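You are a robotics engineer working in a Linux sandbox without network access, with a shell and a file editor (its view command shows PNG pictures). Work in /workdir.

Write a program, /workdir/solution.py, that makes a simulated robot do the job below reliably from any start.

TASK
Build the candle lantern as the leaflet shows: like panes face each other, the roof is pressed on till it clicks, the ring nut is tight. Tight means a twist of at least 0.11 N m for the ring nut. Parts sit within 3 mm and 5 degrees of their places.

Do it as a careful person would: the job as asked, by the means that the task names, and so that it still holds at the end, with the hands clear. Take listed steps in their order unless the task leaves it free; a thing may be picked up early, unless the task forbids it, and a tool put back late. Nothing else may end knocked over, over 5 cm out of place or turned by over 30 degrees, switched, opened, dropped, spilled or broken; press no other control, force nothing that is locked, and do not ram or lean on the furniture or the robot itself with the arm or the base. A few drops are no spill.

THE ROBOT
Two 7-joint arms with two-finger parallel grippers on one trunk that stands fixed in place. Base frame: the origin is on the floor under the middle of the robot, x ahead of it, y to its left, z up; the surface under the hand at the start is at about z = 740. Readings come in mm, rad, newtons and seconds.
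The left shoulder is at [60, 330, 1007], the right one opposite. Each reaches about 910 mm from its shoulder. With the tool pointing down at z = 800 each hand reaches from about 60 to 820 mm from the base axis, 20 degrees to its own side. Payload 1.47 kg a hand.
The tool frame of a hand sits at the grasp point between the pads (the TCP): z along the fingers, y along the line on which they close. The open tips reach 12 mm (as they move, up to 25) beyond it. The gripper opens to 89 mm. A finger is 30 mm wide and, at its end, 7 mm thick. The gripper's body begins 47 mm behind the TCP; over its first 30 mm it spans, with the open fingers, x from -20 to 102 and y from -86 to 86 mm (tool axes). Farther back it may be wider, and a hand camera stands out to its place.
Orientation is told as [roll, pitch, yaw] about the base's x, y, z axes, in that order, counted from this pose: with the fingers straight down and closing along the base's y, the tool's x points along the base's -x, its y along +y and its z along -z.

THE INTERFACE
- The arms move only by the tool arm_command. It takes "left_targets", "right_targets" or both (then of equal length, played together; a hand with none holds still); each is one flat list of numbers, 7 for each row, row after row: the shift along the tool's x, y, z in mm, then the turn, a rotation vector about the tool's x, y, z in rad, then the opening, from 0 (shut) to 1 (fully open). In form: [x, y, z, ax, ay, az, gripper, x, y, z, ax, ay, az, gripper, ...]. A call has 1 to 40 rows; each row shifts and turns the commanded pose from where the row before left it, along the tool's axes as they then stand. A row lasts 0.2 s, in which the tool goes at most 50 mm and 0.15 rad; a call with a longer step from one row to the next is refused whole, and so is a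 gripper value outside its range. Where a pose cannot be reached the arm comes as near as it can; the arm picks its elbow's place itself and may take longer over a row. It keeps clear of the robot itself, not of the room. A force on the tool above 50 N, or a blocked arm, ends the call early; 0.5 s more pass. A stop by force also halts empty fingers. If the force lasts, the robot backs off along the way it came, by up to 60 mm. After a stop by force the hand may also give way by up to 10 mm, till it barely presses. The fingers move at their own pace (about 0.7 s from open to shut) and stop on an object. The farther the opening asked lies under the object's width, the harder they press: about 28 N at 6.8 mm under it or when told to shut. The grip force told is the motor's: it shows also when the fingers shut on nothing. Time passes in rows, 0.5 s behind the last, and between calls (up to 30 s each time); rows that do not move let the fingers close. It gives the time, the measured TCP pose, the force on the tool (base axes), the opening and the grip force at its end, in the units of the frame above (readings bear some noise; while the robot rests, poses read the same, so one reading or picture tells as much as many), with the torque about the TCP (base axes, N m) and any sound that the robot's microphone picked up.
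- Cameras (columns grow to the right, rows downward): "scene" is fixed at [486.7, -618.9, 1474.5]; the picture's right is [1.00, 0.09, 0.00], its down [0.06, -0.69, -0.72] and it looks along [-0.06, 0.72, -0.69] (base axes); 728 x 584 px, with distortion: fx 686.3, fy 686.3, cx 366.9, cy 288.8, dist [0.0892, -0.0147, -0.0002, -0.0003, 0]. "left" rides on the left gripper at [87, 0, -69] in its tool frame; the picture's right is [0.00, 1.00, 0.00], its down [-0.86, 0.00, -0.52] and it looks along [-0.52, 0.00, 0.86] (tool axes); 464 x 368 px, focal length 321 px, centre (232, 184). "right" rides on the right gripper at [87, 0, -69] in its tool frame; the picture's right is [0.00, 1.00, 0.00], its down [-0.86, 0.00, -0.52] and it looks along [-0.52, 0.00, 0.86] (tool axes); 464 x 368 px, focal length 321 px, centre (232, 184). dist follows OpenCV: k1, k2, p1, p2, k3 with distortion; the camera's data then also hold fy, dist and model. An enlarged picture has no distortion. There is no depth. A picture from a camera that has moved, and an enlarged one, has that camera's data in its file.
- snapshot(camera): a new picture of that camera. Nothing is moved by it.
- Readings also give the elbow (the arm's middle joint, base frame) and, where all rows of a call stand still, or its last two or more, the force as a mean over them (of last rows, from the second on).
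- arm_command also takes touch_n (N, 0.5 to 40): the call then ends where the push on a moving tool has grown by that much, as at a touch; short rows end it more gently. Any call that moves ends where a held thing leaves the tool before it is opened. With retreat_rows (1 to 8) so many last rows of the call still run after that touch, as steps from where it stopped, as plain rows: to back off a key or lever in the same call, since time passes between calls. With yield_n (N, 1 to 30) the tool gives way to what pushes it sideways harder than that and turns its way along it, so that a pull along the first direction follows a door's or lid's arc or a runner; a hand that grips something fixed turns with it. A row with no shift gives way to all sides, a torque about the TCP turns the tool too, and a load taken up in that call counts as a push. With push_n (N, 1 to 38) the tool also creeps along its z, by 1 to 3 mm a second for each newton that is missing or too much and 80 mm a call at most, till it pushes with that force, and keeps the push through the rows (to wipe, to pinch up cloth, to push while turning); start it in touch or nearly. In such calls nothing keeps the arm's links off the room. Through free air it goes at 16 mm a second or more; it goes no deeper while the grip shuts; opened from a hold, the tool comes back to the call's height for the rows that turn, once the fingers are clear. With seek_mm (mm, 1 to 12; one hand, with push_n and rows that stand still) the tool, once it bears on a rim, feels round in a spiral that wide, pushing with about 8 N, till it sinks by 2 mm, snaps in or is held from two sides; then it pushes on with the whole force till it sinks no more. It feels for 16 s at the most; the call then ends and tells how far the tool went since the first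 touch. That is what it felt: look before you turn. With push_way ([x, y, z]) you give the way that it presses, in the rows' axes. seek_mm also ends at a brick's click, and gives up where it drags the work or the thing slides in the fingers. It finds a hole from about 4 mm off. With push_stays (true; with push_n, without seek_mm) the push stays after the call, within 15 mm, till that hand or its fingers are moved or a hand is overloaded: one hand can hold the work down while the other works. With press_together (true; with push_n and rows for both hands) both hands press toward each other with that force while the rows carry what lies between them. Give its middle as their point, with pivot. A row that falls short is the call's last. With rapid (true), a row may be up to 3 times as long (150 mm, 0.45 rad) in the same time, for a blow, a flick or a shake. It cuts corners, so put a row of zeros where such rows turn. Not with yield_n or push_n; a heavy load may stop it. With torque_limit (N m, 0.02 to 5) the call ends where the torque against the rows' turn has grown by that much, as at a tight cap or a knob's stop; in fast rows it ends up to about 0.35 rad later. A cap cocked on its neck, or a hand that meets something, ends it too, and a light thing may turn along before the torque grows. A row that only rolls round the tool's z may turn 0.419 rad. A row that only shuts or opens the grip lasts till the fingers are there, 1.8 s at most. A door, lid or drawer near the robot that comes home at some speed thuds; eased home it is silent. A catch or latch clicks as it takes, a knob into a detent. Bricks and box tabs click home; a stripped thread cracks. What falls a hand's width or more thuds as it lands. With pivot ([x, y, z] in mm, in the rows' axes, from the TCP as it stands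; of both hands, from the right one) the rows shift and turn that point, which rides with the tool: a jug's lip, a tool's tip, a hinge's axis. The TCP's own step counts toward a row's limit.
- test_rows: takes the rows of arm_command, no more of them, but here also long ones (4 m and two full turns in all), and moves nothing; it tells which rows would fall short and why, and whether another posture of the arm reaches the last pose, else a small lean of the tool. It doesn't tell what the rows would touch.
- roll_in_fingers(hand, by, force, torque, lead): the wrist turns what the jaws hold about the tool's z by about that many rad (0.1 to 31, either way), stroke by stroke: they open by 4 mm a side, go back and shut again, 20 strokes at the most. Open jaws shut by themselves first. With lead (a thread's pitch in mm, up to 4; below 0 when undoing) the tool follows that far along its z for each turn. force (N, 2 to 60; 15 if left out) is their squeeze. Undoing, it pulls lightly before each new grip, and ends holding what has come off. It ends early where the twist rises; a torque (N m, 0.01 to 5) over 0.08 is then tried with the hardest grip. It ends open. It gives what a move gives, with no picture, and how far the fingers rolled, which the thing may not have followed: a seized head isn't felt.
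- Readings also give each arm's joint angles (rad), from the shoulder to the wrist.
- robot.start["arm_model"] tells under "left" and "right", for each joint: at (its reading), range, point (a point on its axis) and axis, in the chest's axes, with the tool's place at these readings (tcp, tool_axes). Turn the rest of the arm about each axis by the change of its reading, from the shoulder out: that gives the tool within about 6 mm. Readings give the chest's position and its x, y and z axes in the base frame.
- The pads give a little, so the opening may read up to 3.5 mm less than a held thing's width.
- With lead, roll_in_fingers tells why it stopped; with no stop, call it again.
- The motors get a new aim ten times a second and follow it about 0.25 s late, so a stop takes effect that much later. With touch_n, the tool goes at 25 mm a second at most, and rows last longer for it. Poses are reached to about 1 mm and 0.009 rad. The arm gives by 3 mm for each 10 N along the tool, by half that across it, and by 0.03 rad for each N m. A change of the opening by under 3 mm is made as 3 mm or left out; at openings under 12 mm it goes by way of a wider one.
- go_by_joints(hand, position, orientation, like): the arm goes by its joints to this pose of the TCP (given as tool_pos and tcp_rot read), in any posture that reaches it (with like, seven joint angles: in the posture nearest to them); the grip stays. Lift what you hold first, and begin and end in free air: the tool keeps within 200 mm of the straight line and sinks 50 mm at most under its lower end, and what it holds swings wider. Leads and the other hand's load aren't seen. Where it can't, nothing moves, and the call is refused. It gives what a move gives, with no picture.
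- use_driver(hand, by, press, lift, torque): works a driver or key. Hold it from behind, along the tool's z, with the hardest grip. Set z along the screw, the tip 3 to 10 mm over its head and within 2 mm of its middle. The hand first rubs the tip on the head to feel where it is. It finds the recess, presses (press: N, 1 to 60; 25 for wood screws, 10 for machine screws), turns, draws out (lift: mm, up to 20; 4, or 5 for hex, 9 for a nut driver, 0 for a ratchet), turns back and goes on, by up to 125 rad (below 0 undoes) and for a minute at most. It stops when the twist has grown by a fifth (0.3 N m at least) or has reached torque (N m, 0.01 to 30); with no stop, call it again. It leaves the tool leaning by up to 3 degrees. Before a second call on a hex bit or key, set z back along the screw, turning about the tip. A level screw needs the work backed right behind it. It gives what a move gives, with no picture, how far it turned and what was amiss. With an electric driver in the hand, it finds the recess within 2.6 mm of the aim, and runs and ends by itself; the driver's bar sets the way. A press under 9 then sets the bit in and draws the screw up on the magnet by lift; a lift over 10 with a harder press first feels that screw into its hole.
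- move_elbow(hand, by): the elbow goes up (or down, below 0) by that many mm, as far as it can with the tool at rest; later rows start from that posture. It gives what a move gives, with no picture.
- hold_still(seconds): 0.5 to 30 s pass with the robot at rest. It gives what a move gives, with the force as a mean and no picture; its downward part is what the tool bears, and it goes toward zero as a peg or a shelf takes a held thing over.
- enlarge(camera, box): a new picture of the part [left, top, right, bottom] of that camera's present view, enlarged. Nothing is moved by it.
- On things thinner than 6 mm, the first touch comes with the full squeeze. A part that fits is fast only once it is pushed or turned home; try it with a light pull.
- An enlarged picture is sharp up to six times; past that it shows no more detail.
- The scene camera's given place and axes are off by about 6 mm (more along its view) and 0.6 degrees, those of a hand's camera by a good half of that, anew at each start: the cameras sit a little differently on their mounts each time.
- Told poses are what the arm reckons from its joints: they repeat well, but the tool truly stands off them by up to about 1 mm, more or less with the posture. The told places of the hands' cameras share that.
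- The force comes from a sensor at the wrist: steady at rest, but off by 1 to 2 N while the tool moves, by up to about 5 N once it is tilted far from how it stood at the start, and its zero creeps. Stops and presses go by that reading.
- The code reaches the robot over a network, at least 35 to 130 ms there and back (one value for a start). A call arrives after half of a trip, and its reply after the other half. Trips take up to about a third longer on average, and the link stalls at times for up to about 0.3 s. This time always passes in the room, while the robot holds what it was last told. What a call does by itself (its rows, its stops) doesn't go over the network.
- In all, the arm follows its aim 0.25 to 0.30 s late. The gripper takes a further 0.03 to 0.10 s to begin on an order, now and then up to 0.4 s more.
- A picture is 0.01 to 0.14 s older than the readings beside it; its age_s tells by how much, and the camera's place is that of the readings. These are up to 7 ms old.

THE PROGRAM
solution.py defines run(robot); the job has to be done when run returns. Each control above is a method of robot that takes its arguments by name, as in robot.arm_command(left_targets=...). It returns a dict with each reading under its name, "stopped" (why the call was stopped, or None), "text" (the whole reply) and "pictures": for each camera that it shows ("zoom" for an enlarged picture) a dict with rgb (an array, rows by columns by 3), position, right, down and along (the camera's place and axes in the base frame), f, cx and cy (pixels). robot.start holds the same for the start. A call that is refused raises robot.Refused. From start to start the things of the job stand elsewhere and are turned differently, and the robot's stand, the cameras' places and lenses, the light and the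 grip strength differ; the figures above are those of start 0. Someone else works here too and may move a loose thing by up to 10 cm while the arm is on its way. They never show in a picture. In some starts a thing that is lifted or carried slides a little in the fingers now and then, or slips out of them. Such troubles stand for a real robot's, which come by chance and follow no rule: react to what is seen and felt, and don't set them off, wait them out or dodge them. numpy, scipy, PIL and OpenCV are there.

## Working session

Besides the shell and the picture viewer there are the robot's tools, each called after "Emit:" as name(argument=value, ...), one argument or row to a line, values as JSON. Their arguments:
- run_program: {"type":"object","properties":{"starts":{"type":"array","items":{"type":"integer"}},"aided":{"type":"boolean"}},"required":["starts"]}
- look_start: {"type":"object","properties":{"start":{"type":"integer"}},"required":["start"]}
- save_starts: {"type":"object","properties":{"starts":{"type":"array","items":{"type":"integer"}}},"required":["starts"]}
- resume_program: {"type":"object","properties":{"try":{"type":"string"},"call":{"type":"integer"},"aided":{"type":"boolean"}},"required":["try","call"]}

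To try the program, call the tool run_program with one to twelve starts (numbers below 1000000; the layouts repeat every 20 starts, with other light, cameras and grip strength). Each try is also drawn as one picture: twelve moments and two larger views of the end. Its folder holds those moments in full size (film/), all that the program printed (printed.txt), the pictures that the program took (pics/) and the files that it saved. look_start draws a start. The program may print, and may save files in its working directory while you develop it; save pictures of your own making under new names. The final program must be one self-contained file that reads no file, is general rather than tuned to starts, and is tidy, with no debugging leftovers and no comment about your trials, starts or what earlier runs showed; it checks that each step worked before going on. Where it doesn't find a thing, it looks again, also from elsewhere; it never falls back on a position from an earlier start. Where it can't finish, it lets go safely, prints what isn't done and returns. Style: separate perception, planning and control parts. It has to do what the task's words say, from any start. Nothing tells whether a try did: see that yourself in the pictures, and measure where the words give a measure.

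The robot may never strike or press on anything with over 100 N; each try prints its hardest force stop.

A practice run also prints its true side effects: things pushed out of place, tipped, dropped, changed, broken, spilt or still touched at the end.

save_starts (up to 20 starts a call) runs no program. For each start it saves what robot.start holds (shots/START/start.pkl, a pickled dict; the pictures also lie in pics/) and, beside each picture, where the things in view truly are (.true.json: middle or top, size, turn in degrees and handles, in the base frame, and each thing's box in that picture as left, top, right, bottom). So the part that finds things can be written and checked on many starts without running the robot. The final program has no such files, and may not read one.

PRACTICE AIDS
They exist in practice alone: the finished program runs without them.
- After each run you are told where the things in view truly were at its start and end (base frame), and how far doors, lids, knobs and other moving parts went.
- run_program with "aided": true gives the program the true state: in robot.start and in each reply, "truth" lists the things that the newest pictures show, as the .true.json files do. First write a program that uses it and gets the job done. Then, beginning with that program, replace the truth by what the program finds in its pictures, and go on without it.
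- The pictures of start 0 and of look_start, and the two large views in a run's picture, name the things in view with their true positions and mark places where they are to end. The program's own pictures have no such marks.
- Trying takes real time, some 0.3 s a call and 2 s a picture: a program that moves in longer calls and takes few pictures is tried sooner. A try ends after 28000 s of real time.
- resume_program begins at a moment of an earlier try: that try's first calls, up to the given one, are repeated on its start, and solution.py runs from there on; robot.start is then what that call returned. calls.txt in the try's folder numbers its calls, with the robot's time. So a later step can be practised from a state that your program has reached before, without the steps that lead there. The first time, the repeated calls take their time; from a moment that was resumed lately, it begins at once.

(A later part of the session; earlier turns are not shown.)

View /workdir/view/a.png

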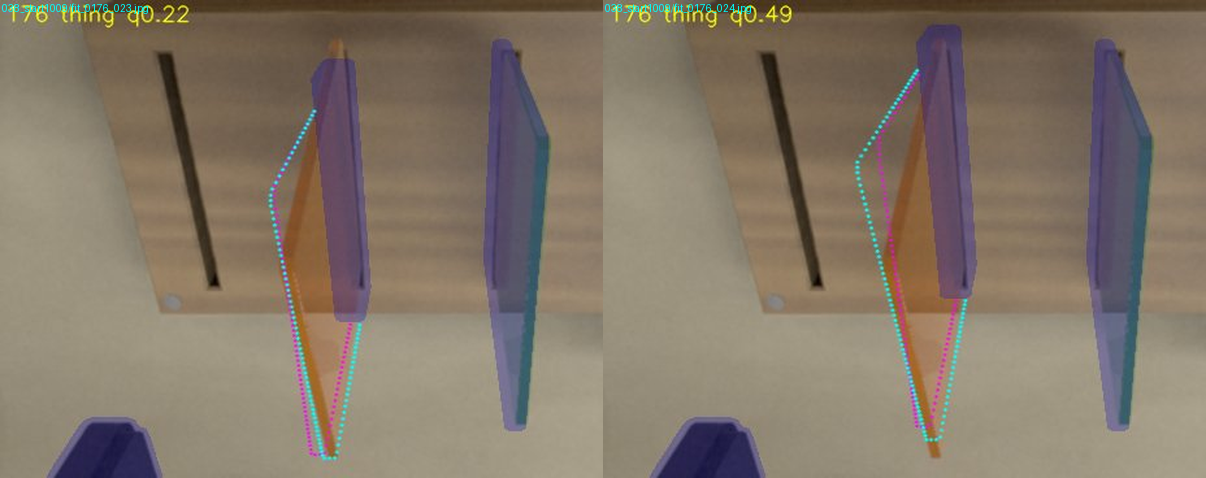

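```bash
cd /workdir && wc -l src/*.py && cat src/a_head.py src/b_solid.py
```

```text
   85 src/a_head.py
  131 src/b_solid.py
  420 src/c_vision.py
  297 src/d_bench.py
  239 src/e_plan.py
  262 src/f_arm.py
  369 src/g_job.py
 1803 total
"""Builds the candle lantern of the leaflet: cup, candle, panes, roof, cowl and ring nut.

Units are mm, rad and N. A pose is a 4 x 4 matrix in the base frame unless it says otherwise.
"""
import itertools
from collections import namedtuple
from functools import cache, cached_property

import cv2
import numpy as np
from scipy.spatial import ConvexHull
from scipy.spatial.transform import Rotation

# ======================================================================================
# Geometry
# ======================================================================================

X, Y, Z = np.eye(3)
HANDS = ("left", "right")
TOOL_DOWN = np.diag([-1.0, 1.0, -1.0])


def turn(vector):
    return Rotation.from_rotvec(np.asarray(vector, float)).as_matrix()


def turn_vector(matrix):
    return Rotation.from_matrix(matrix[:3, :3]).as_rotvec()


def pose(position=(0, 0, 0), axes=np.eye(3)):
    result = np.eye(4)
    result[:3, :3], result[:3, 3] = axes, position
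    return result


def upright(x, y, z, yaw=0.0):
    return pose((x, y, z), turn(yaw * Z))


def inverse(at):
    return pose(-at[:3, :3].T @ at[:3, 3], at[:3, :3].T)


def carry(at, points):
    return np.asarray(points, float) @ at[:3, :3].T + at[:3, 3]


def shifted(at, by):
    return pose(at[:3, 3] + by, at[:3, :3])


def turned(at, point, yaw):
    """A pose turned about the vertical through a point."""
    return upright(point[0], point[1], 0, yaw) @ pose((-point[0], -point[1], 0)) @ at


def yaw_of(at):
    return np.arctan2(at[1, 0], at[0, 0])


def tilt_of(at):
    return np.arccos(np.clip(at[2, 2], -1, 1))


def wrap(angle, period=2 * np.pi):
    return (angle + period / 2) % period - period / 2


def apart(a, b):
    """Distance and angle between two poses."""
    return np.linalg.norm(a[:3, 3] - b[:3, 3]), np.linalg.norm(turn_vector(a[:3, :3].T @ b[:3, :3]))


def tool_pose(position, heading, lean=(0, 0, 0)):
    """A hand leant from straight down and turned about the vertical; at heading 0 its camera is on the robot's side."""
    return pose(position, turn(heading * Z) @ turn(lean) @ TOOL_DOWN)


def heading_and_lean(tool):
    _, _, z, w = Rotation.from_matrix(tool[:3, :3] @ TOOL_DOWN).as_quat()
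    heading = wrap(2 * np.arctan2(z, w))
    return heading, turn_vector(turn(-heading * Z) @ tool[:3, :3] @ TOOL_DOWN)


# ======================================================================================
# Shapes: every part is a union of convex pieces, with its foot at z = 0
# ======================================================================================

class Solid:
    def __init__(self, pieces):
        self.pieces = [np.asarray(piece, float) for piece in pieces]
        self.points = np.vstack(self.pieces)
        ends = np.cumsum([len(piece) for piece in self.pieces])
        self.spans = list(zip(np.r_[0, ends[:-1]], ends))
        self.middle = (self.points.min(0) + self.points.max(0)) / 2

    @cached_property
    def faces(self):
        return np.unique(ConvexHull(self.points).equations.round(4), axis=0)

    def distance(self, points):
        """Lower bound of each point's distance from the solid's hull; negative inside."""
        return (points @ self.faces[:, :3].T + self.faces[:, 3]).max(1)


def loft(*levels):
    """Corners of a stack of rectangles, each given as (x0, x1, y0, y1, z)."""
    return np.array([(x, y, z) for x0, x1, y0, y1, z in levels for x in (x0, x1) for y in (y0, y1)], float)


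def block(x0, x1, y0, y1, z0, z1):
    return loft((x0, x1, y0, y1, z0), (x0, x1, y0, y1, z1))


def lathe(*levels, sides=40):
    """Corners of a round body, given as (radius, z) levels."""
    angles = np.arange(sides) * 2 * np.pi / sides
    return np.array([(r * np.cos(a), r * np.sin(a), z) for r, z in levels for a in angles])


def hoop(radius, thickness, height, segments=20):
    """Convex segments of a ring that stands in the x-z plane."""
    section = lathe((thickness / 2, 0), sides=10) + radius * X
    cuts = [section @ turn(a * Y).T + height * Z for a in np.linspace(0, 2 * np.pi, segments + 1)]
    return [np.vstack(pair) for pair in zip(cuts, cuts[1:])]


def square(half, z):
    return -half, half, -half, half, z


def post_pieces():
    lip = loft((36.2, 41.2, 47.9, 52.2, 12), (36.2, 41.2, 47.9, 52.2, 104.6), (36.2, 41.2, 49.4, 51, 108))
    return [loft((41, 52.2, 41, 52.2, 12), (41, 52.2, 41, 52.2, 104.6), (42.8, 51, 42.8, 51, 108)),
            loft((36.2, 44.2, 36.2, 44.2, 12), (36.2, 44.2, 36.2, 44.2, 104.6), (36.2, 42.7, 36.2, 42.7, 108)),
            lip, lip[:, [1, 0, 2]]]


QUARTERS = np.arange(4) * np.pi / 2
BASE = Solid([loft(square(55, 0), square(55, 11.8))])
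POST = Solid(post_pieces())
FRAME = Solid(BASE.pieces + [piece @ turn(yaw * Z).T for yaw in QUARTERS for piece in POST.pieces])
CUP = Solid([lathe((19.2, 0), (20.05, 1), (20.05, 28))])
CANDLE = Solid([lathe((16, 0), (17.03, 1.5), (17.03, 52.4), (15, 54))])
PANE = Solid([loft(*((-x, x, -1.5, 1.5, z) for x, z in ((38.5, 0), (40.5, 2), (40.5, 91), (38.5, 93))))])
ROOF = Solid([loft(square(55.6, 0), square(55.6, 10.3), square(25, 34.3)), lathe((22, 34.3), (22, 56))])
STUD = Solid([lathe((3, 56), (3, 76), sides=8)])
COWL = Solid([lathe((28.05, 0), (28.05, 9), (5, 12))])
NUT = Solid([lathe((11.02, 0), (11.02, 10.8), (6.7, 13.6))] + hoop(13.05, 6.2, 27.5))
RACK = Solid([block(-52.5, 52.5, -100, 100, 0, 24)])
RACK_SLOTS = (-78, -26, 26, 78)
RACK_FLOOR = 6.0

# `symmetry` is the turn after which the upright part looks the same, 0 for a round one; `rests` are its poses on the
# table, the usual one first.
Kind = namedtuple("Kind", "name solid colour symmetry rests")
ON_FOOT = np.eye(4)
NUT_ON_SIDE = pose((0, 21.2, 13.6), turn(np.radians(105) * X))
CANDLE_ON_SIDE = pose((0, 27, 17), turn(np.pi / 2 * X))
PANE_FLAT = pose((0, 46.5, 1.5), turn(np.pi / 2 * X))
KINDS = {kind.name: kind for kind in (
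    Kind("frame", FRAME, "dark", np.pi / 2, [ON_FOOT]),
    Kind("roof", ROOF, "dark", np.pi / 2, [ON_FOOT]),
    Kind("cup", CUP, "brass", 0, [ON_FOOT]),
    Kind("candle", CANDLE, "pale", 0, [ON_FOOT, CANDLE_ON_SIDE]),
    Kind("cowl", COWL, "copper", 0, [ON_FOOT]),
    Kind("nut", NUT, "brass", np.pi, [NUT_ON_SIDE, ON_FOOT]),
    Kind("rack", RACK, "rack", np.pi, [ON_FOOT]),
    Kind("orange pane", PANE, "orange", np.pi, [PANE_FLAT]),
    Kind("green pane", PANE, "green", np.pi, [PANE_FLAT]))}

ORDER = ["cup", "candle", "orange pane", "orange pane", "green pane", "green pane", "roof", "cowl", "nut"]

# Heights of a part's foot in the frame: when it is home, and where it may first meet something on its way in.
Seat = namedtuple("Seat", "home mouth")
SEATS = {CUP: Seat(6.5, 11.8), CANDLE: Seat(9.0, 34.5), PANE: Seat(11.8, 108.0),
         ROOF: Seat(100.0, 108.0), COWL: Seat(156.0, 176.0), NUT: Seat(168.0, 176.0)}
PANE_OFFSET = 46.05

TABLE = 740.0
FULL_OPENING = 88.9


def finger_advance(width):
    """How much farther the finger tips reach at this opening than when fully open."""
    return np.sqrt(55.0 ** 2 - (width / 2 - 9) ** 2) - 42.04


def finger_reach(width):
    return 12.0 + finger_advance(width)


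def both_fingers(pieces, width):
    pieces = [piece + (0, width / 2, finger_advance(width)) for piece in pieces]
    return pieces + [piece * (1, -1, 1) for piece in pieces]


def finger_plate(half_width, y0, y1, tip, corner):
    outline = [(side * (half_width - corner + corner * np.cos(a)), tip - corner + corner * np.sin(a))
               for side in (1, -1) for a in np.linspace(0, np.pi / 2, 5)]
    return np.array([(x, y, z) for x, z in outline + [(half_width, -25), (-half_width, -25)] for y in (y0, y1)])


def finger_tips(width):
    """The pads and their plates in the tool frame, exact enough to calibrate a camera on."""
    return Solid(both_fingers([finger_plate(14.76, 0.08, 2.5, 10.72, 2.87),
                               finger_plate(16.02, 2.08, 7.03, 11.97, 3.94)], width))


def finger_roots(width):
    """Bounds of the fingers' backs and links in the tool frame."""
    return Solid(both_fingers([block(-17, 17, 5, 14, -27, -4), block(-20, 20, -2, 23, -42, -24),
                               block(-20, 20, 8, 40, -56, -36)], width))
```

```bash
cd /workdir && cat src/c_vision.py
```

```text
# ======================================================================================
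# Perception: pictures, colours, and fitting a shape's outline to a picture
# ======================================================================================

CAMERA_TILT = 0.54323
CAMERA_MOUNT = pose((86.6, 0, -69.5), np.column_stack([Y, turn(-CAMERA_TILT * Y) @ -X, turn(-CAMERA_TILT * Y) @ Z]))
PICTURE_SIZE = np.array([464, 368])

Fit = namedtuple("Fit", "pose quality count")


def ramp(value, zero, one):
    return np.clip((value - zero) / (one - zero), 0, 1)


def log_colours(rgb):
    """Redness, yellowness and brightness, as log ratios that shading leaves alone."""
    log = np.log(rgb + 12.0)
    return log[..., 0] - log[..., 1], log[..., 1] - log[..., 2], log.mean(-1)


def commonest_tint(rgb):
    """Redness and yellowness of the surface that fills most of a picture."""
    tints = np.column_stack([channel.ravel() for channel in log_colours(cv2.blur(rgb, (5, 5))[::3, ::3])[:2]])
    counts, reds, yellows = np.histogram2d(*tints.T, bins=np.arange(-0.2, 0.6, 0.01))
    counts[:, yellows[:-1] < 0.09] = 0
    red, yellow = np.unravel_index(cv2.GaussianBlur(counts, (0, 0), 1.0).argmax(), counts.shape)
    near = np.linalg.norm(tints - (reds[red], yellows[yellow]), axis=1) < 0.04
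    return np.median(tints[near], axis=0)


def disc(radius):
    return cv2.getStructuringElement(cv2.MORPH_ELLIPSE, (2 * int(radius) + 1,) * 2)


def hulls(pixels, solid):
    """For each convex piece, the indices of the corners that form its outline."""
    return [start + cv2.convexHull(pixels[start:end].astype(np.float32), returnPoints=False)[:, 0]
            for start, end in solid.spans]


def paint(pixels, solid, shape):
    mask = np.zeros(shape, np.uint8)
    for hull in hulls(pixels, solid):
        cv2.fillConvexPoly(mask, np.round(np.clip(pixels[hull], -2e4, 2e4) * 16).astype(np.int32), 1, cv2.LINE_8, 4)
    return mask


class Picture:
    """A picture with its camera's pose; `hidden` marks what the hand's own fingers cover."""

    def __init__(self, shot, tool, mount, width, tint):
        self.rgb = cv2.GaussianBlur(shot["rgb"].astype(np.float32), (0, 0), 0.8)
        self.shape = self.rgb.shape[:2]
        self.focal = shot["f"]
        self.centre = np.array([shot["cx"], shot["cy"]]) - 0.5
        self.tool, self.camera, self.width, self.tint = tool, tool @ mount, width, tint

    def project(self, points):
        seen = carry(inverse(self.camera), points)
        return self.focal * seen[:, :2] / np.maximum(seen[:, 2:], 5.0) + self.centre

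    def on_level(self, pixels, z):
        pixels = np.atleast_2d(pixels)
        rays = np.column_stack([(pixels - self.centre) / self.focal, np.ones(len(pixels))]) @ self.camera[:3, :3].T
        return self.camera[:3, 3] + rays * (z - self.camera[2, 3]) / np.minimum(rays[:, 2:], -0.05)

    def scale(self, point):
        """Pixels per mm at a point."""
        return self.focal / max(carry(inverse(self.camera), point)[2], 20.0)

    def shows(self, points):
        spots = self.project(points).round().astype(int)
        return np.all((spots >= 0) & (spots < self.shape[::-1])) and not self.hidden[spots[:, 1], spots[:, 0]].any()

    def sample(self, image, points):
        """An image's values where the points appear."""
        spots = self.project(points).astype(np.float32)
        return cv2.remap(image, spots[None, :, 0], spots[None, :, 1], cv2.INTER_LINEAR, borderMode=cv2.BORDER_REPLICATE)[0]

    def silhouette(self, solid, at):
        return paint(self.project(carry(at, solid.points)), solid, self.shape)

    @cached_property
    def hidden(self):
        fingers = Solid(finger_tips(self.width).pieces + finger_roots(self.width).pieces)
        return cv2.dilate(self.silhouette(fingers, self.tool), disc(2 + self.focal / 250))

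    @cached_property
    def colours(self):
        """Redness, yellowness and brightness, counted from the table's."""
        red, yellow, bright = log_colours(self.rgb)
        red, yellow = red - self.tint[0], yellow - self.tint[1]
        table = (np.hypot(red, yellow) < 0.05).astype(np.float32)
        usual = np.median(bright[table > 0]) if table.mean() > 0.02 else np.percentile(bright, 85)
        size = (int(self.focal / 4),) * 2
        local = (cv2.blur(table * bright, size) + 0.02 * usual) / (cv2.blur(table, size) + 0.02)
        return red, yellow, bright - local

    def likeness(self, colour):
        """For each pixel, from 0 to 1, how well it has the named colour."""
        red, yellow, bright = self.colours
        hue, strength = np.degrees(np.arctan2(yellow, red)), np.hypot(red, yellow)

        def tinted(low, high, least):
            return ramp(hue, low - 4, low + 4) * ramp(hue, high + 4, high - 4) * ramp(strength, 0.7 * least, 1.3 * least)

        if colour == "dark":
            return np.maximum(ramp(yellow, -0.06, -0.12) * ramp(bright, -0.05, -0.25),
                              ramp(bright, -0.7, -1.0) * ramp(yellow, 0.12, 0.04))
        if colour == "pale":
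            return ramp(bright - 4 * yellow, 0.15, 0.35) * ramp(bright, -0.45, -0.25) * ramp(strength, 0.3, 0.22)
        if colour == "table":
            return ramp(strength, 0.075, 0.045) * ramp(bright, -0.7, -0.5)
        return tinted(*{"brass": (61, 100, 0.27), "copper": (10, 50, 0.28), "orange": (30, 72, 0.42),
                        "green": (100, 170, 0.25), "rack": (5, 170, 0.09)}[colour])

    def contrast(self, colour):
        """A picture that is higher on things of that colour than on what lies round them."""
        if colour == "dark":
            return -self.rgb.mean(2) / 100
        red, yellow, bright = self.colours
        return {"pale": 0.5 * bright - 3 * np.abs(yellow + 0.12), "brass": yellow, "copper": red, "green": yellow - red,
                "orange": red + yellow, "rack": np.hypot(red, yellow) - 0.3 * bright}[colour].astype(np.float32)


def outline(picture, solid, at, hidden):
    """Evenly spaced points of the solid's visible outline: their place on the solid, pixel and normal."""
    pixels = picture.project(carry(at, solid.points))
    points, normals = [], []
    for start in hulls(pixels, solid):
        end = np.roll(start, -1)
        sides = pixels[end] - pixels[start]
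        lengths = np.linalg.norm(sides, axis=1) + 1e-9
        passed = np.r_[0, np.cumsum(lengths)]
        marks = np.arange(2.0, min(passed[-1], 8000), 4.0)
        side = np.searchsorted(passed, marks) - 1
        share = ((marks - passed[side]) / lengths[side])[:, None]
        points.append(solid.points[start[side]] * (1 - share) + solid.points[end[side]] * share)
        normals.append(sides[side][:, ::-1] * (1, -1) / lengths[side, None])
    points, normals = np.vstack(points), np.vstack(normals)
    spots = picture.project(carry(at, points))
    size = np.array(picture.shape[::-1])
    covered = paint(pixels, solid, picture.shape)
    keep = np.all((spots > 4) & (spots < size - 5), axis=1)
    for mask, reach in ((hidden, 0), (hidden, 3), (covered, 1.5), (covered, 4)):
        column, row = np.clip(np.round(spots + reach * normals).astype(int), 0, size - 1).T
        keep &= mask[row, column] == 0
    return points[keep], spots[keep], normals[keep]


def nearest_edges(image, spots, normals, reach):
    """Along each normal, the offset and strength of the best edge. A grey image has to fall outward."""
    steps = np.arange(-reach - 1, reach + 1.01, 0.5)
    grid = (spots[:, None] + steps[:, None] * normals[:, None]).astype(np.float32)
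    profiles = cv2.remap(image, grid[..., 0], grid[..., 1], cv2.INTER_CUBIC, borderMode=cv2.BORDER_REPLICATE)
    falls = profiles[:, :-2] - profiles[:, 2:]
    if falls.ndim == 3:
        falls = np.linalg.norm(falls, axis=2) / 170
    steps = steps[1:-1]
    best = (falls * np.exp(-0.5 * (steps / reach) ** 2))[:, 1:-1].argmax(1) + 1
    before, peak, after = (falls[np.arange(len(best)), best + k] for k in (-1, 0, 1))
    offsets = steps[best] + 0.5 * np.clip(0.5 * (before - after) / np.minimum(before - 2 * peak + after, -1e-9), -1, 1)
    return offsets, peak


def fit_outlines(sightings, at, colour, spread, reach, about=None, tolerance=0.35):
    """Moves a pose till the outline lies on the pictures' edges.

    sightings: (picture, solid, hidden mask) triples. spread: how far the pose may be off along and about
    the axes of `about`. reach: how far (mm) to search for edges. The quality is the share of the outline
    that ends within `tolerance` (mm) of an edge.
    """
    about = pose(at[:3, 3]) if about is None else about
    relative, spread = inverse(about) @ at, np.maximum(spread, 1e-6)
    contrasts = [picture.contrast(colour) for picture, _, _ in sightings]
    change, quality, count = np.zeros(6), 0.0, 0
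    reaches = [reach, reach, reach / 2, reach / 4, reach / 8, 0, 0, 0]
    for reach in reaches:
        at = about @ pose(change[:3], turn(change[3:])) @ relative
        slopes, offsets, widths, good = [], [], [], []
        for (picture, solid, hidden), contrast in zip(sightings, contrasts):
            points, spots, normals = outline(picture, solid, at, hidden)
            if len(points) == 0:
                continue
            scale = picture.scale(carry(at, points.mean(0)))
            search = max(reach * scale, 2.5)
            offset, strength = nearest_edges(contrast if reach or colour == "dark" else picture.rgb, spots, normals, search)
            points = carry(at, points)
            seen = carry(inverse(picture.camera), points)
            pull = np.column_stack([normals, -np.sum(normals * seen[:, :2], 1) / seen[:, 2]]) * picture.focal / seen[:, 2:]
            pull = pull @ picture.camera[:3, :3].T @ about[:3, :3]
            arms = carry(inverse(about), points) - change[:3]
            sharp = strength > 0.012
            slopes.append(np.hstack([pull, np.cross(arms, pull)])[sharp])
            offsets.append(offset[sharp])
            widths.append(np.full(sharp.sum(), search / 4))
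            good.append(sharp & (np.abs(offset) < np.clip(tolerance * scale, 0.8, 1.8)))
        if sum(map(len, offsets)) < 8:
            return Fit(at, 0.0, 0)
        slopes, offsets, widths, good = map(np.concatenate, (slopes, offsets, widths, good))
        step = np.zeros(6)
        for _ in range(6):
            weights = 1 / (1 + ((offsets - slopes @ step) / widths) ** 2) / (2 * widths) ** 2
            step = np.linalg.solve(slopes.T @ (slopes * weights[:, None]) + np.diag(spread ** -2.0),
                                   slopes.T @ (weights * offsets) - change / spread ** 2)
        change, quality, count = change + step, good.mean(), len(good)
    return Fit(about @ pose(change[:3], turn(change[3:])) @ relative, quality, count)


def calibrate(shots):
    """Finds where a hand's camera really sits from (picture data, opening) pairs that show its fingers."""
    mount, widths, quality = CAMERA_MOUNT, [width for _, width in shots], 0.0

    def sighting(shot, width):
        picture = Picture(shot, np.eye(4), mount, width, None)
        return picture, finger_tips(width), picture.silhouette(finger_roots(width), np.eye(4))

    for reach in (7.0, 2.5, 0.6, 0.6):
        sightings = [sighting(shot, width) for (shot, _), width in zip(shots, widths)]
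        spread = (3, 3, 3, 0.006, 0.006, 0.006)
        fit = fit_outlines(sightings, np.eye(4), "dark", spread, reach, about=mount, tolerance=0.1)
        mount, quality = inverse(fit.pose) @ mount, fit.quality
        if reach < 3:
            for told in {width for _, width in shots}:
                same = [k for k, (_, width) in enumerate(shots) if width == told]
                correction = opening_error([sighting(shots[k][0], widths[k]) for k in same])
                for k in same:
                    widths[k] = min(widths[k] + correction, told + 0.8)
    return Fit(mount, quality, fit.count)


def opening_error(sightings):
    """By how much the fingers stand wider than their pictures were drawn."""
    slopes, offsets = [], []
    for picture, tips, hidden in sightings:
        points, spots, normals = outline(picture, tips, np.eye(4), hidden)
        if len(points):
            advance = (finger_advance(picture.width + 0.1) - finger_advance(picture.width)) / 0.1
            wider = points + np.outer(np.sign(points[:, 1]) / 2, Y) + advance * Z
            slopes.append(np.sum((picture.project(wider) - spots) * normals, 1))
            offsets.append(nearest_edges(picture.contrast("dark"), spots, normals, 3.0)[0])
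    slopes, offsets = np.concatenate(slopes), np.concatenate(offsets)
    telling = np.abs(slopes) > 1.0
    return float(np.median(offsets[telling] / slopes[telling])) if telling.any() else 0.0


# ======================================================================================
# Perception: finding things on the table
# ======================================================================================

def blobs(mask, least):
    """Masks of the connected patches of at least that many pixels, largest first."""
    _, labels, stats, _ = cv2.connectedComponentsWithStats(mask.astype(np.uint8))
    areas = stats[:, cv2.CC_STAT_AREA]
    return [labels == k for k in np.argsort(-areas) if k and areas[k] >= least]


def pixels_of(mask):
    return np.argwhere(mask)[:, ::-1]


def filled(mask):
    result = np.zeros(mask.shape, np.uint8)
    if mask.any():
        cv2.fillConvexPoly(result, cv2.convexHull(pixels_of(mask).astype(np.int32)), 1)
    return result


def table_patches(picture):
    table = cv2.morphologyEx((picture.likeness("table") > 0.5).astype(np.uint8), cv2.MORPH_OPEN, disc(3))
    return blobs(table & (1 - picture.hidden), 2500)


def paper_patches(picture):
    """Light grey patches too large to be the candle that lie beyond the table's near edge."""
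    table = np.any(table_patches(picture) or [np.zeros(picture.shape, bool)], axis=0)
    if not table.any():
        return []
    red, yellow, bright = log_colours(picture.rgb)
    paper = (yellow - picture.tint[1] < -0.065) & (bright > np.median(bright[table]) - 0.2)
    paper = cv2.morphologyEx(paper.astype(np.uint8) & (1 - picture.hidden), cv2.MORPH_OPEN, disc(1))
    near_edge = picture.on_level(pixels_of(table)[::7], TABLE)[:, 0].min()
    spots = [(patch, picture.on_level(pixels_of(patch), TABLE + 54))
             for patch in blobs(cv2.morphologyEx(paper, cv2.MORPH_CLOSE, disc(2)), 400)]
    return [patch for patch, spot in spots if np.ptp(spot, axis=0).max() > 95 and spot[:, 0].min() > near_edge + 60]


def search_area(picture):
    """The part of a picture that shows the table top, without the leaflet's drawings."""
    area = filled(np.any(table_patches(picture) or [np.zeros(picture.shape, bool)], axis=0))
    for patch in paper_patches(picture):
        area &= 1 - filled(patch)
    return area


def agreement(picture, likeness, solid, at):
    """How well colour fills the silhouette and stops at its rim, and which share of it is in view."""
    inside = picture.silhouette(solid, at)
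    if inside.sum() < 20:
        return 0.0, 0.0
    pixels = picture.project(carry(at, solid.points))
    whole = cv2.contourArea(cv2.convexHull(pixels.astype(np.float32)))
    rim = cv2.dilate(inside, disc(max(2, 5 * picture.scale(at[:3, 3])))) & (1 - inside) & (1 - picture.hidden)
    seen = inside & (1 - picture.hidden)
    if seen.sum() < 20 or rim.sum() < 10:
        return 0.0, 0.0
    share = seen.sum() / inside.sum() * min(1.0, filled(inside).sum() / whole)
    return likeness[seen > 0].mean() - likeness[rim > 0].mean(), share


def slide_into_place(picture, likeness, solid, at, reach):
    """Slides a silhouette over the picture by up to `reach` mm; gives the best score and its pose."""
    middle = carry(at, solid.middle)
    scale = picture.scale(middle)
    rim, reach = int(max(2, 5 * scale)), int(reach * scale) + 1
    pixels = picture.project(carry(at, solid.points))
    corner = np.floor(pixels.min(0)).astype(int) - rim - 1
    size = np.ceil(pixels.max(0)).astype(int) - corner + rim + 2
    if size.max() > 900:
        return -1.0, at
    inside = paint(pixels - corner, solid, tuple(size[::-1])).astype(np.float32)
    around = cv2.dilate(inside, disc(rim)) - inside
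    vote = ((2 * likeness - 1) * (1 - picture.hidden)).astype(np.float32)
    window = cv2.warpAffine(vote, np.c_[np.eye(2), reach - corner], tuple(map(int, size + 2 * reach)))
    scores = cv2.matchTemplate(window, inside / inside.sum() - around / around.sum(), cv2.TM_CCORR) / 2
    _, best, _, spot = cv2.minMaxLoc(scores)
    target = picture.on_level(picture.project([middle]) + np.array(spot) - reach, middle[2])[0]
    return best, shifted(at, target - middle)


def support(views, solid, at):
    """How well a pose explains all (picture, likeness) pairs; less where few of them show it."""
    scores, shares = np.transpose([agreement(*view, solid, at) for view in views])
    return np.average(scores, weights=shares ** 3) * min(1.0, 0.6 + shares.sum() / 2) if shares.max() > 0.45 else 0.0


def poses_on_patch(picture, likeness, patch, kind, rest):
    """The few poses in which a thing, resting on the table in that way, best covers a patch of its colour."""
    solid, symmetry = kind.solid, kind.symmetry if rest is ON_FOOT else 2 * np.pi
    middle = carry(rest, solid.middle)
    spots = picture.on_level(pixels_of(patch), TABLE + middle[2])
    x, y, _ = picture.on_level(pixels_of(patch).mean(0), TABLE + middle[2])[0]
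    reach = 0.3 * np.ptp(solid.points, axis=0).max() + 0.3 * np.ptp(spots, axis=0).max()

    def slid(starts, reach):
        found = [slide_into_place(picture, likeness, solid, at, reach) for at in starts]
        return [at for _, at in sorted(found, key=lambda entry: -entry[0])]

    yaws = np.arange(0, symmetry, np.radians(10)) if symmetry else [0.0]
    rough = slid([upright(x, y, TABLE, yaw) @ pose(-middle * (1, 1, 0)) @ rest for yaw in yaws], reach)
    return [slid([turned(at, carry(at, solid.middle), yaw) for yaw in ((-0.06, 0, 0.06) if symmetry else (0,))], 8)[0]
            for at in rough[:3]]


def search(pictures, kind, rests, areas):
    """The poses on the table, within the robot's reach, that best explain the pictures, as (score, pose), best first."""
    views = [(picture, picture.likeness(kind.colour)) for picture in pictures]
    least = 0.12 * np.prod(np.sort(np.ptp(kind.solid.points, axis=0))[1:])
    poses = []
    for (picture, likeness), area in zip(views, areas):
        scale = picture.scale(picture.on_level(picture.centre, TABLE)[0])
        for patch in blobs((likeness > 0.5) & (area > 0) & (picture.hidden == 0), least * scale ** 2)[:6]:
            poses += [at for rest in rests for at in poses_on_patch(picture, likeness, patch, kind, rest)]
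    return sorted(((support(views, kind.solid, at), at) for at in poses if np.linalg.norm(at[:2, 3]) < 850),
                  key=lambda entry: -entry[0])


def find_leaflet(pictures):
    """The leaning board as (solid, pose), from its lower edge; what is not seen of its width is added on both sides."""
    rims = [np.zeros((0, 2))]
    for picture in pictures:
        table = picture.likeness("table") > 0.5
        for patch in paper_patches(picture):
            rim = (cv2.dilate(filled(patch), disc(2)) > filled(patch)) & table
            rims.append(picture.on_level(pixels_of(rim), TABLE)[:, :2])
    rim = np.vstack(rims)
    if len(rim) < 60:
        return None

    def edge(yaw):
        along, across = (rim @ turn(yaw * Z)[:2, :2]).T
        offset = np.percentile(across, 10)
        return yaw, offset, along[np.abs(across - offset) < 5]

    yaw, offset, along = max(map(edge, np.radians(np.arange(-130, -50))), key=lambda found: len(found[2]))
    half = max(215.0, 425.0 - np.ptp(along) / 2)
    board = Solid([loft((-half, half, 0, 193, 0), (-half, half, 131, 137, 266))])
    return board, upright(0, 0, TABLE, yaw) @ pose(((along.min() + along.max()) / 2, offset, 0))


def top_edge_support(pictures, colour, at):
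    """How clearly, from 0 to 1, a pane's top edge shows in all pictures. In the frame its faces show little colour."""
    lines = [carry(at, [(x, y, 93) for x in range(-30, 31, 3)]) for y in range(-8, 9)]
    scores = []
    for picture in pictures:
        if picture.shows(lines[8]):
            contrast = picture.contrast(colour)
            across = [np.median(picture.sample(contrast, line)) for line in lines]
            scores.append(ramp(max(across[5:12]) - max(min(across), 0), 0.1, 0.4))
    return min(scores, default=0.0)


def panes_in_rack(pictures, rack):
    """(colour, pose) for each slot of the rack that holds a pane."""
    slots = [rack @ pose((0, y, RACK_FLOOR)) for y in RACK_SLOTS]
    votes, weights = np.zeros((len(slots), 2)), np.zeros(len(slots))
    upper = Solid([block(-36, 36, -1.5, 1.5, 25, 90)])
    for picture in pictures:
        likenesses = [picture.likeness(colour) for colour in ("orange", "green")]
        covers = [picture.silhouette(PANE, slot) for slot in slots]
        for k, slot in enumerate(slots):
            others = np.any(covers[:k] + covers[k + 1:], axis=0)
            own = (picture.silhouette(upper, slot) > 0) & ~others & (picture.hidden == 0)
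            votes[k] += [likeness[own].sum() for likeness in likenesses]
            weights[k] += own.sum()
    return [(("orange", "green")[vote.argmax()], slot) for vote, weight, slot in zip(votes, weights, slots)
            if vote.max() > 0.3 * weight > 0]
```

```bash
cd /workdir && cat src/d_bench.py
```

```text
# ======================================================================================
# Perception: the hands' cameras, and what is known to stand where
# ======================================================================================

FAIR_SCORE = 0.3
GOOD_FIT = 0.55


class Eye:
    """The camera on one hand."""

    def __init__(self, link, arm):
        self.link, self.arm = link, arm
        self.lens = link.robot.start["pictures"][arm.hand]
        self.mount, self.tint = CAMERA_MOUNT, None

    def shoot(self, box=None):
        if box is None:
            return self.link.call("snapshot", camera=self.arm.hand)["pictures"][self.arm.hand]
        return self.link.call("enlarge", camera=self.arm.hand, box=[int(edge) for edge in box])["pictures"]["zoom"]

    def look(self, box=None):
        shot = self.shoot(box)
        left, _, right = np.linalg.svd(np.column_stack([shot["right"], shot["down"], shot["along"]]))
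        tool = pose(self.arm.read("tool_pos"), left @ right @ CAMERA_MOUNT[:3, :3].T)
        if self.tint is None:
            self.tint = commonest_tint(shot["rgb"].astype(np.float32))
        return Picture(shot, tool, self.mount, self.arm.width, self.tint)

    def look_at(self, solid, at, margin):
        """An enlarged picture of a shape with `margin` mm round it."""
        seen = carry(inverse(self.arm.measured() @ self.mount), carry(at, solid.points))
        scales = self.lens["f"] / np.maximum(seen[:, 2:], 20.0)
        pixels = seen[:, :2] * scales + (self.lens["cx"], self.lens["cy"])
        low = np.clip((pixels - margin * scales).min(0), 0, PICTURE_SIZE)
        high = np.clip((pixels + margin * scales).max(0), 0, PICTURE_SIZE)
        size = PICTURE_SIZE * np.clip(((high - low) / PICTURE_SIZE).max(), 1 / 6, 1)
        corner = np.clip((low + high - size) / 2, 0, PICTURE_SIZE - size)
        return self.look(None if size[0] > 420 else [*corner, *(corner + size)])


class Thing:
    def __init__(self, kind, at, in_lantern=False):
        self.kind, self.pose, self.in_lantern = kind, at, in_lantern

    @property
    def body(self):
        return self.kind.solid, self.pose

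    @property
    def middle(self):
        return carry(self.pose, self.kind.solid.middle)

    @property
    def lying(self):
        return tilt_of(self.pose) > 0.8


class Bench:
    """The frame with the parts built into it, the loose parts, the rack and the leaflet."""

    def __init__(self):
        self.frame = self.rack = self.leaflet = None
        self.loose = []
        self.built = []
        self.table = np.zeros((0, 2))

    def wanted(self):
        """Names of the parts still to be built in."""
        return ORDER[len(self.built):]

    def open_seats(self, kind):
        """The poses in the frame in which a part may end. Like panes face each other, unlike ones are neighbours."""
        seats = [upright(0, 0, SEATS[kind.solid].home, yaw) for yaw in QUARTERS]
        if kind.solid is not PANE:
            return seats
        panes = [(other is kind, seat[:2, 3]) for other, seat in self.built if other.solid is PANE]

        def free(groove):
            gaps = [(alike, np.linalg.norm(groove[:2, 3] - place)) for alike, place in panes]
            return all(gap > 80 if alike else 40 < gap < 80 for alike, gap in gaps)

        return [groove for seat in seats for flip in (0, np.pi) if free(groove := seat @ upright(0, PANE_OFFSET, 0, flip))]

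    def lantern(self):
        """The frame and its parts as (solid, pose) pairs."""
        if self.frame is None:
            return []
        parts = [(BASE, np.eye(4))] + [(POST, upright(0, 0, 0, yaw)) for yaw in QUARTERS]
        parts += [(kind.solid, seat) for kind, seat in self.built]
        parts += [(STUD, seat) for solid, seat in parts if solid is ROOF]
        return [(solid, self.frame.pose @ seat) for solid, seat in parts]

    def shell(self):
        """The lantern's dark outer shape as it now is."""
        roof = [carry(seat, piece) for kind, seat in self.built if kind.solid is ROOF for piece in ROOF.pieces]
        return Solid(FRAME.pieces + roof + [loft(square(47, 12), square(47, 104))]) if roof else FRAME

    def surroundings(self, *without):
        """All but the lantern, as (solid, pose) pairs."""
        things = [thing for thing in self.loose + [self.rack] if thing and thing not in without]
        return [thing.body for thing in things] + ([self.leaflet] if self.leaflet else [])

    def bodies(self, *without):
        return self.lantern() + self.surroundings(*without)

    def loose_ones(self, name):
        return [thing for thing in self.loose if thing.kind.name == name]


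def cover(picture, bodies):
    """What the fingers and the given (solid, pose) pairs take up in a picture."""
    mask = np.zeros(picture.shape, np.uint8)
    for solid, at in bodies:
        mask |= picture.silhouette(solid, at)
    return picture.hidden | cv2.dilate(mask, disc(1 + picture.focal / 200))


def in_front_of(picture, body, bodies):
    """Those of the bodies that rise well over the given one's foot and stand no farther from the camera."""
    def distance(solid, at):
        return np.linalg.norm((carry(at, solid.middle) - picture.camera[:3, 3])[:2])

    def height(solid, at, share):
        heights = carry(at, solid.points)[:, 2]
        return heights.min() + share * np.ptp(heights)

    return [other for other in bodies if distance(*other) < distance(*body) + 5 and height(*other, 1) > height(*body, 0.25)]


def find_things(pictures, kinds, known, fallen):
    """The best places for the kinds such that no two share a place, nor one of the `known` bodies'.

    `fallen` has a (score, thing) pair for a part that may have been dropped, into the lantern or onto any of its sides.
    """
    areas = [search_area(picture) for picture in pictures]

    def overlap(a, b):
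        return any(solid.distance(carry(inverse(at) @ other_at, [other.middle]))[0] < 3
                   for (solid, at), (other, other_at) in ((a, b), (b, a)))

    choices = []
    for kind in kinds:
        dropped = [(score, thing) for score, thing in fallen if thing.kind is kind]
        candidates = [(score, thing) for score, thing in dropped if score > FAIR_SCORE]
        for score, at in search(pictures, kind, kind.rests if dropped else kind.rests[:1], areas):
            taken = known + [thing.body for _, thing in candidates]
            if score > FAIR_SCORE and len(candidates) < 3 and not any(overlap((kind.solid, at), body) for body in taken):
                candidates.append((score, Thing(kind, at)))
        choices.append(candidates + [(0.0, None)])
    things = [thing for candidates in choices for _, thing in candidates if thing]
    clashes = {pair for pair in itertools.combinations(things, 2) if overlap(pair[0].body, pair[1].body)}
    best = max((choice for choice in itertools.product(*choices)
                if clashes.isdisjoint(itertools.combinations([thing for _, thing in choice], 2))),
               key=lambda choice: sum(score for score, _ in choice))
    return {thing.kind.name: thing for _, thing in best if thing}


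def fallen_in(pictures, bench, kind):
    """(score, thing) for the place near its seat where a part most likely is, if it has slipped over the lantern."""
    seats = [bench.frame.pose @ seat for seat in bench.open_seats(kind)]
    if kind.solid is PANE:
        found = [(top_edge_support(pictures, kind.colour, at), at) for at in seats]
    else:
        views = [(picture, picture.likeness(kind.colour)) for picture in pictures]
        starts = [seats[0] @ upright(0, 0, 3, yaw) for yaw in np.arange(0, kind.symmetry or 0.1, np.pi / 8)]
        slid = [slide_into_place(*view, kind.solid, at, 15)[1] for view in views for at in starts]
        found = [(support(views, kind.solid, at), at) for at in starts + slid]
    score, at = max(found, key=lambda entry: entry[0])
    return score, Thing(kind, at, in_lantern=True)


def lantern_in_place(pictures, bench, kind):
    """Whether wide pictures show the lantern where it was last measured, with or without that part on it."""
    part = kind.solid, bench.frame.pose @ bench.open_seats(kind)[0]
    sightings = [(picture, bench.shell(), cover(picture, [part])) for picture in pictures]
    fit = fit_outlines(sightings, bench.frame.pose, "dark", (3, 3, 1, 0, 0, 0.05), 4.0, tolerance=1.5)
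    return fit.quality > 0.5 and apart(fit.pose, bench.frame.pose)[0] < 6


def read_bench(pictures, bench):
    """Finds everything anew in wide pictures of the table. Tells whether nothing is missing."""
    wanted = bench.wanted()
    due, outside = KINDS[wanted[0]], KINDS["frame"]._replace(solid=bench.shell())
    kinds = [KINDS[name] for name in ["rack"] + wanted if KINDS[name].solid is not PANE]
    standing = bench.frame is not None and lantern_in_place(pictures, bench, due)
    known, fallen = ([(outside.solid, bench.frame.pose)], [fallen_in(pictures, bench, due)]) if standing else ([], [])
    found = find_things(pictures, kinds if standing else kinds + [outside], known, fallen)
    frame, bench.rack = found.pop("frame", None), found.pop("rack", None)
    if frame:
        change = 0.0 if bench.frame is None else yaw_of(bench.frame.pose) - yaw_of(frame.pose)
        bench.frame = Thing(KINDS["frame"], frame.pose @ upright(0, 0, 0, change - wrap(change, np.pi / 2)))
    panes = panes_in_rack(pictures, bench.rack.pose) if bench.rack else []
    bench.loose = list(found.values()) + [Thing(KINDS[f"{colour} pane"], at) for colour, at in panes]
    if due.solid is PANE and len(bench.loose_ones(due.name)) < wanted.count(due.name):
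        bench.loose += find_things(pictures, [due], known + bench.bodies(), fallen).values()
    bench.leaflet = bench.leaflet or find_leaflet(pictures)
    things = [thing for thing in bench.loose + [bench.frame, bench.rack] if thing]
    bench.table = np.vstack([bench.table] + [carry(thing.pose, thing.kind.solid.points)[:, :2] for thing in things])
    return bool((standing or frame) and bench.rack) and sorted(thing.kind.name for thing in bench.loose) == sorted(wanted)


def measure_thing(picture, thing, others):
    """Fits a part in a close picture of the place where it is expected."""
    solid, colour = thing.kind.solid, thing.kind.colour
    if solid is PANE and thing.in_lantern:
        return Fit(thing.pose, top_edge_support([picture], colour, thing.pose), 1)
    score, slid = slide_into_place(picture, picture.likeness(colour), solid, thing.pose, 9)
    if score < 0.25:
        return Fit(thing.pose, 0.0, 0)
    spread = (5, 5, 3 if thing.in_lantern else 0.7, 0, 0, 0.15 if thing.kind.symmetry or thing.lying else 0)

    def fit(at):
        in_slot = [(Solid([block(-44, 44, -4, 4, -2, 20)]), at)] if solid is PANE and not thing.lying else []
        sighting = picture, solid, cover(picture, in_front_of(picture, thing.body, others) + in_slot)
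        return fit_outlines([sighting], at, colour, spread, 3.0, about=pose(carry(at, solid.middle)))

    return max(fit(slid), fit(thing.pose), key=lambda fit: fit.quality)


def measure_dropped(eye, thing, others):
    """Fits a part that may rest on any side, seen from above. The ends of a lying candle differ only by the wick."""
    kind, picture = thing.kind, eye.look_at(*thing.body, 35)
    likeness, patch = picture.likeness(kind.colour), picture.silhouette(*thing.body)
    starts = [Thing(kind, at) for rest in kind.rests for at in poses_on_patch(picture, likeness, patch, kind, rest)]
    fit = max((measure_thing(picture, start, others) for start in starts), key=lambda fit: fit.quality)
    thing = Thing(kind, fit.pose)
    if not thing.lying or kind.solid is not CANDLE:
        return fit
    picture = eye.look_at(*thing.body, 13)
    fit = measure_thing(picture, thing, others)

    def wick(at):
        middle, left, right = (picture.sample(picture.rgb, carry(at, [(x, 0, z) for z in range(58, 63)])) for x in (0, -3, 3))
        return np.abs(middle - left).sum() + np.abs(middle - right).sum()

    return fit._replace(pose=max(fit.pose, turned(fit.pose, carry(fit.pose, CANDLE.middle), np.pi), key=wick))


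def measure_pane_in_hand(eye, kind, in_hand):
    """A held pane is seen edge-on, as a stripe. A longer one has slid down, a shorter one sits farther from the camera."""
    heights = np.arange(-45, 30, 0.5)
    lines = [np.column_stack([np.full(len(heights), -40.5), np.full(len(heights), y), heights]) for y in (0, -4, 4)]
    picture = eye.look_at(Solid(lines), eye.arm.measured() @ in_hand, 4)
    contrast = picture.contrast(kind.colour)
    middle, left, right = (picture.sample(contrast, carry(picture.tool @ in_hand, line)) for line in lines)
    stripe = np.clip(middle - (left + right) / 2, 0, 0.4) / 0.4
    score, end = max((stripe[(heights > end) & (heights < end + 12)].mean() - stripe[heights < end].mean(), end)
                     for end in heights[16:-24])
    longer = 3.0 - end
    return Fit(shifted(in_hand, longer * (Z if longer > 2.5 else 0.3 * X if longer < -3.5 else 0)), score, len(heights))


def measure_in_hand(eye, kind, in_hand):
    """Fits a held part, which may have slid or turned between the pads. The pose is in the tool frame."""
    if kind.solid is PANE:
        return measure_pane_in_hand(eye, kind, in_hand)
    picture = eye.look_at(kind.solid, eye.arm.measured() @ in_hand, 14)
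    spread = (1, 0.1, 3, 0, 0.02, 0.05 if kind.solid is ROOF else 0)

    def fit(down, tilt):
        start = picture.tool @ pose(down * Z, turn(tilt * Y)) @ in_hand
        return fit_outlines([(picture, kind.solid, picture.hidden)], start, kind.colour, spread, 3.0, about=picture.tool)

    best = fit(0, 0)
    if best.quality < 0.75:
        best = max([best] + [fit(down, tilt) for down in range(0, 21, 5) for tilt in (-0.07, 0, 0.07)],
                   key=lambda fit: fit.quality)
    return best._replace(pose=inverse(picture.tool) @ best.pose)


def measure_lantern(eye, bench, held, reach):
    """Fits the outline of the frame, and of the roof once that is on, past the `held` bodies."""
    frame, solid = bench.frame.pose, bench.shell()
    picture = eye.look_at(solid, frame, 10 + reach)
    parts = [(kind.solid, frame @ seat) for kind, seat in bench.built if kind.solid not in (PANE, ROOF)]
    hidden = cover(picture, held + parts + in_front_of(picture, bench.frame.body, bench.surroundings()))
    return fit_outlines([(picture, solid, hidden)], frame, "dark", (reach, reach, 0.7, 0, 0, reach / 50), reach)


def measure_stud(eye, bench):
    """Places the lantern by the roof's stud, seen from nearly straight above, where its height hardly matters."""
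    kind, seat = bench.built[-1]
    frame = bench.frame.pose
    stud = Solid([lathe((3, 156 if kind.solid is ROOF else 168), (3, 175.2), (2.3, 176), sides=20)])
    picture = eye.look_at(stud, frame, 12 if kind.solid is ROOF else 30)
    if kind.solid is ROOF:
        _, frame = slide_into_place(picture, picture.likeness("brass"), stud, frame, 9)
        return fit_outlines([(picture, stud, picture.hidden)], frame, "brass", (3, 3, 0, 0, 0, 0), 1.5)
    _, cowl = slide_into_place(picture, picture.likeness(kind.colour), COWL, frame @ seat, 9)
    rough = fit_outlines([(picture, COWL, picture.hidden)], cowl, kind.colour, (3, 3, 1.5, 0, 0, 0), 3.0)
    under_cowl = rough.pose @ inverse(seat)
    fine = fit_outlines([(picture, stud, picture.hidden)], under_cowl, "brass", (0.8, 0.8, 0, 0, 0, 0), 1.2)
    found = fine.pose if fine.quality > GOOD_FIT else under_cowl
    return rough._replace(pose=shifted(frame, (found - frame)[:3, 3] * (1, 1, 0)))
```

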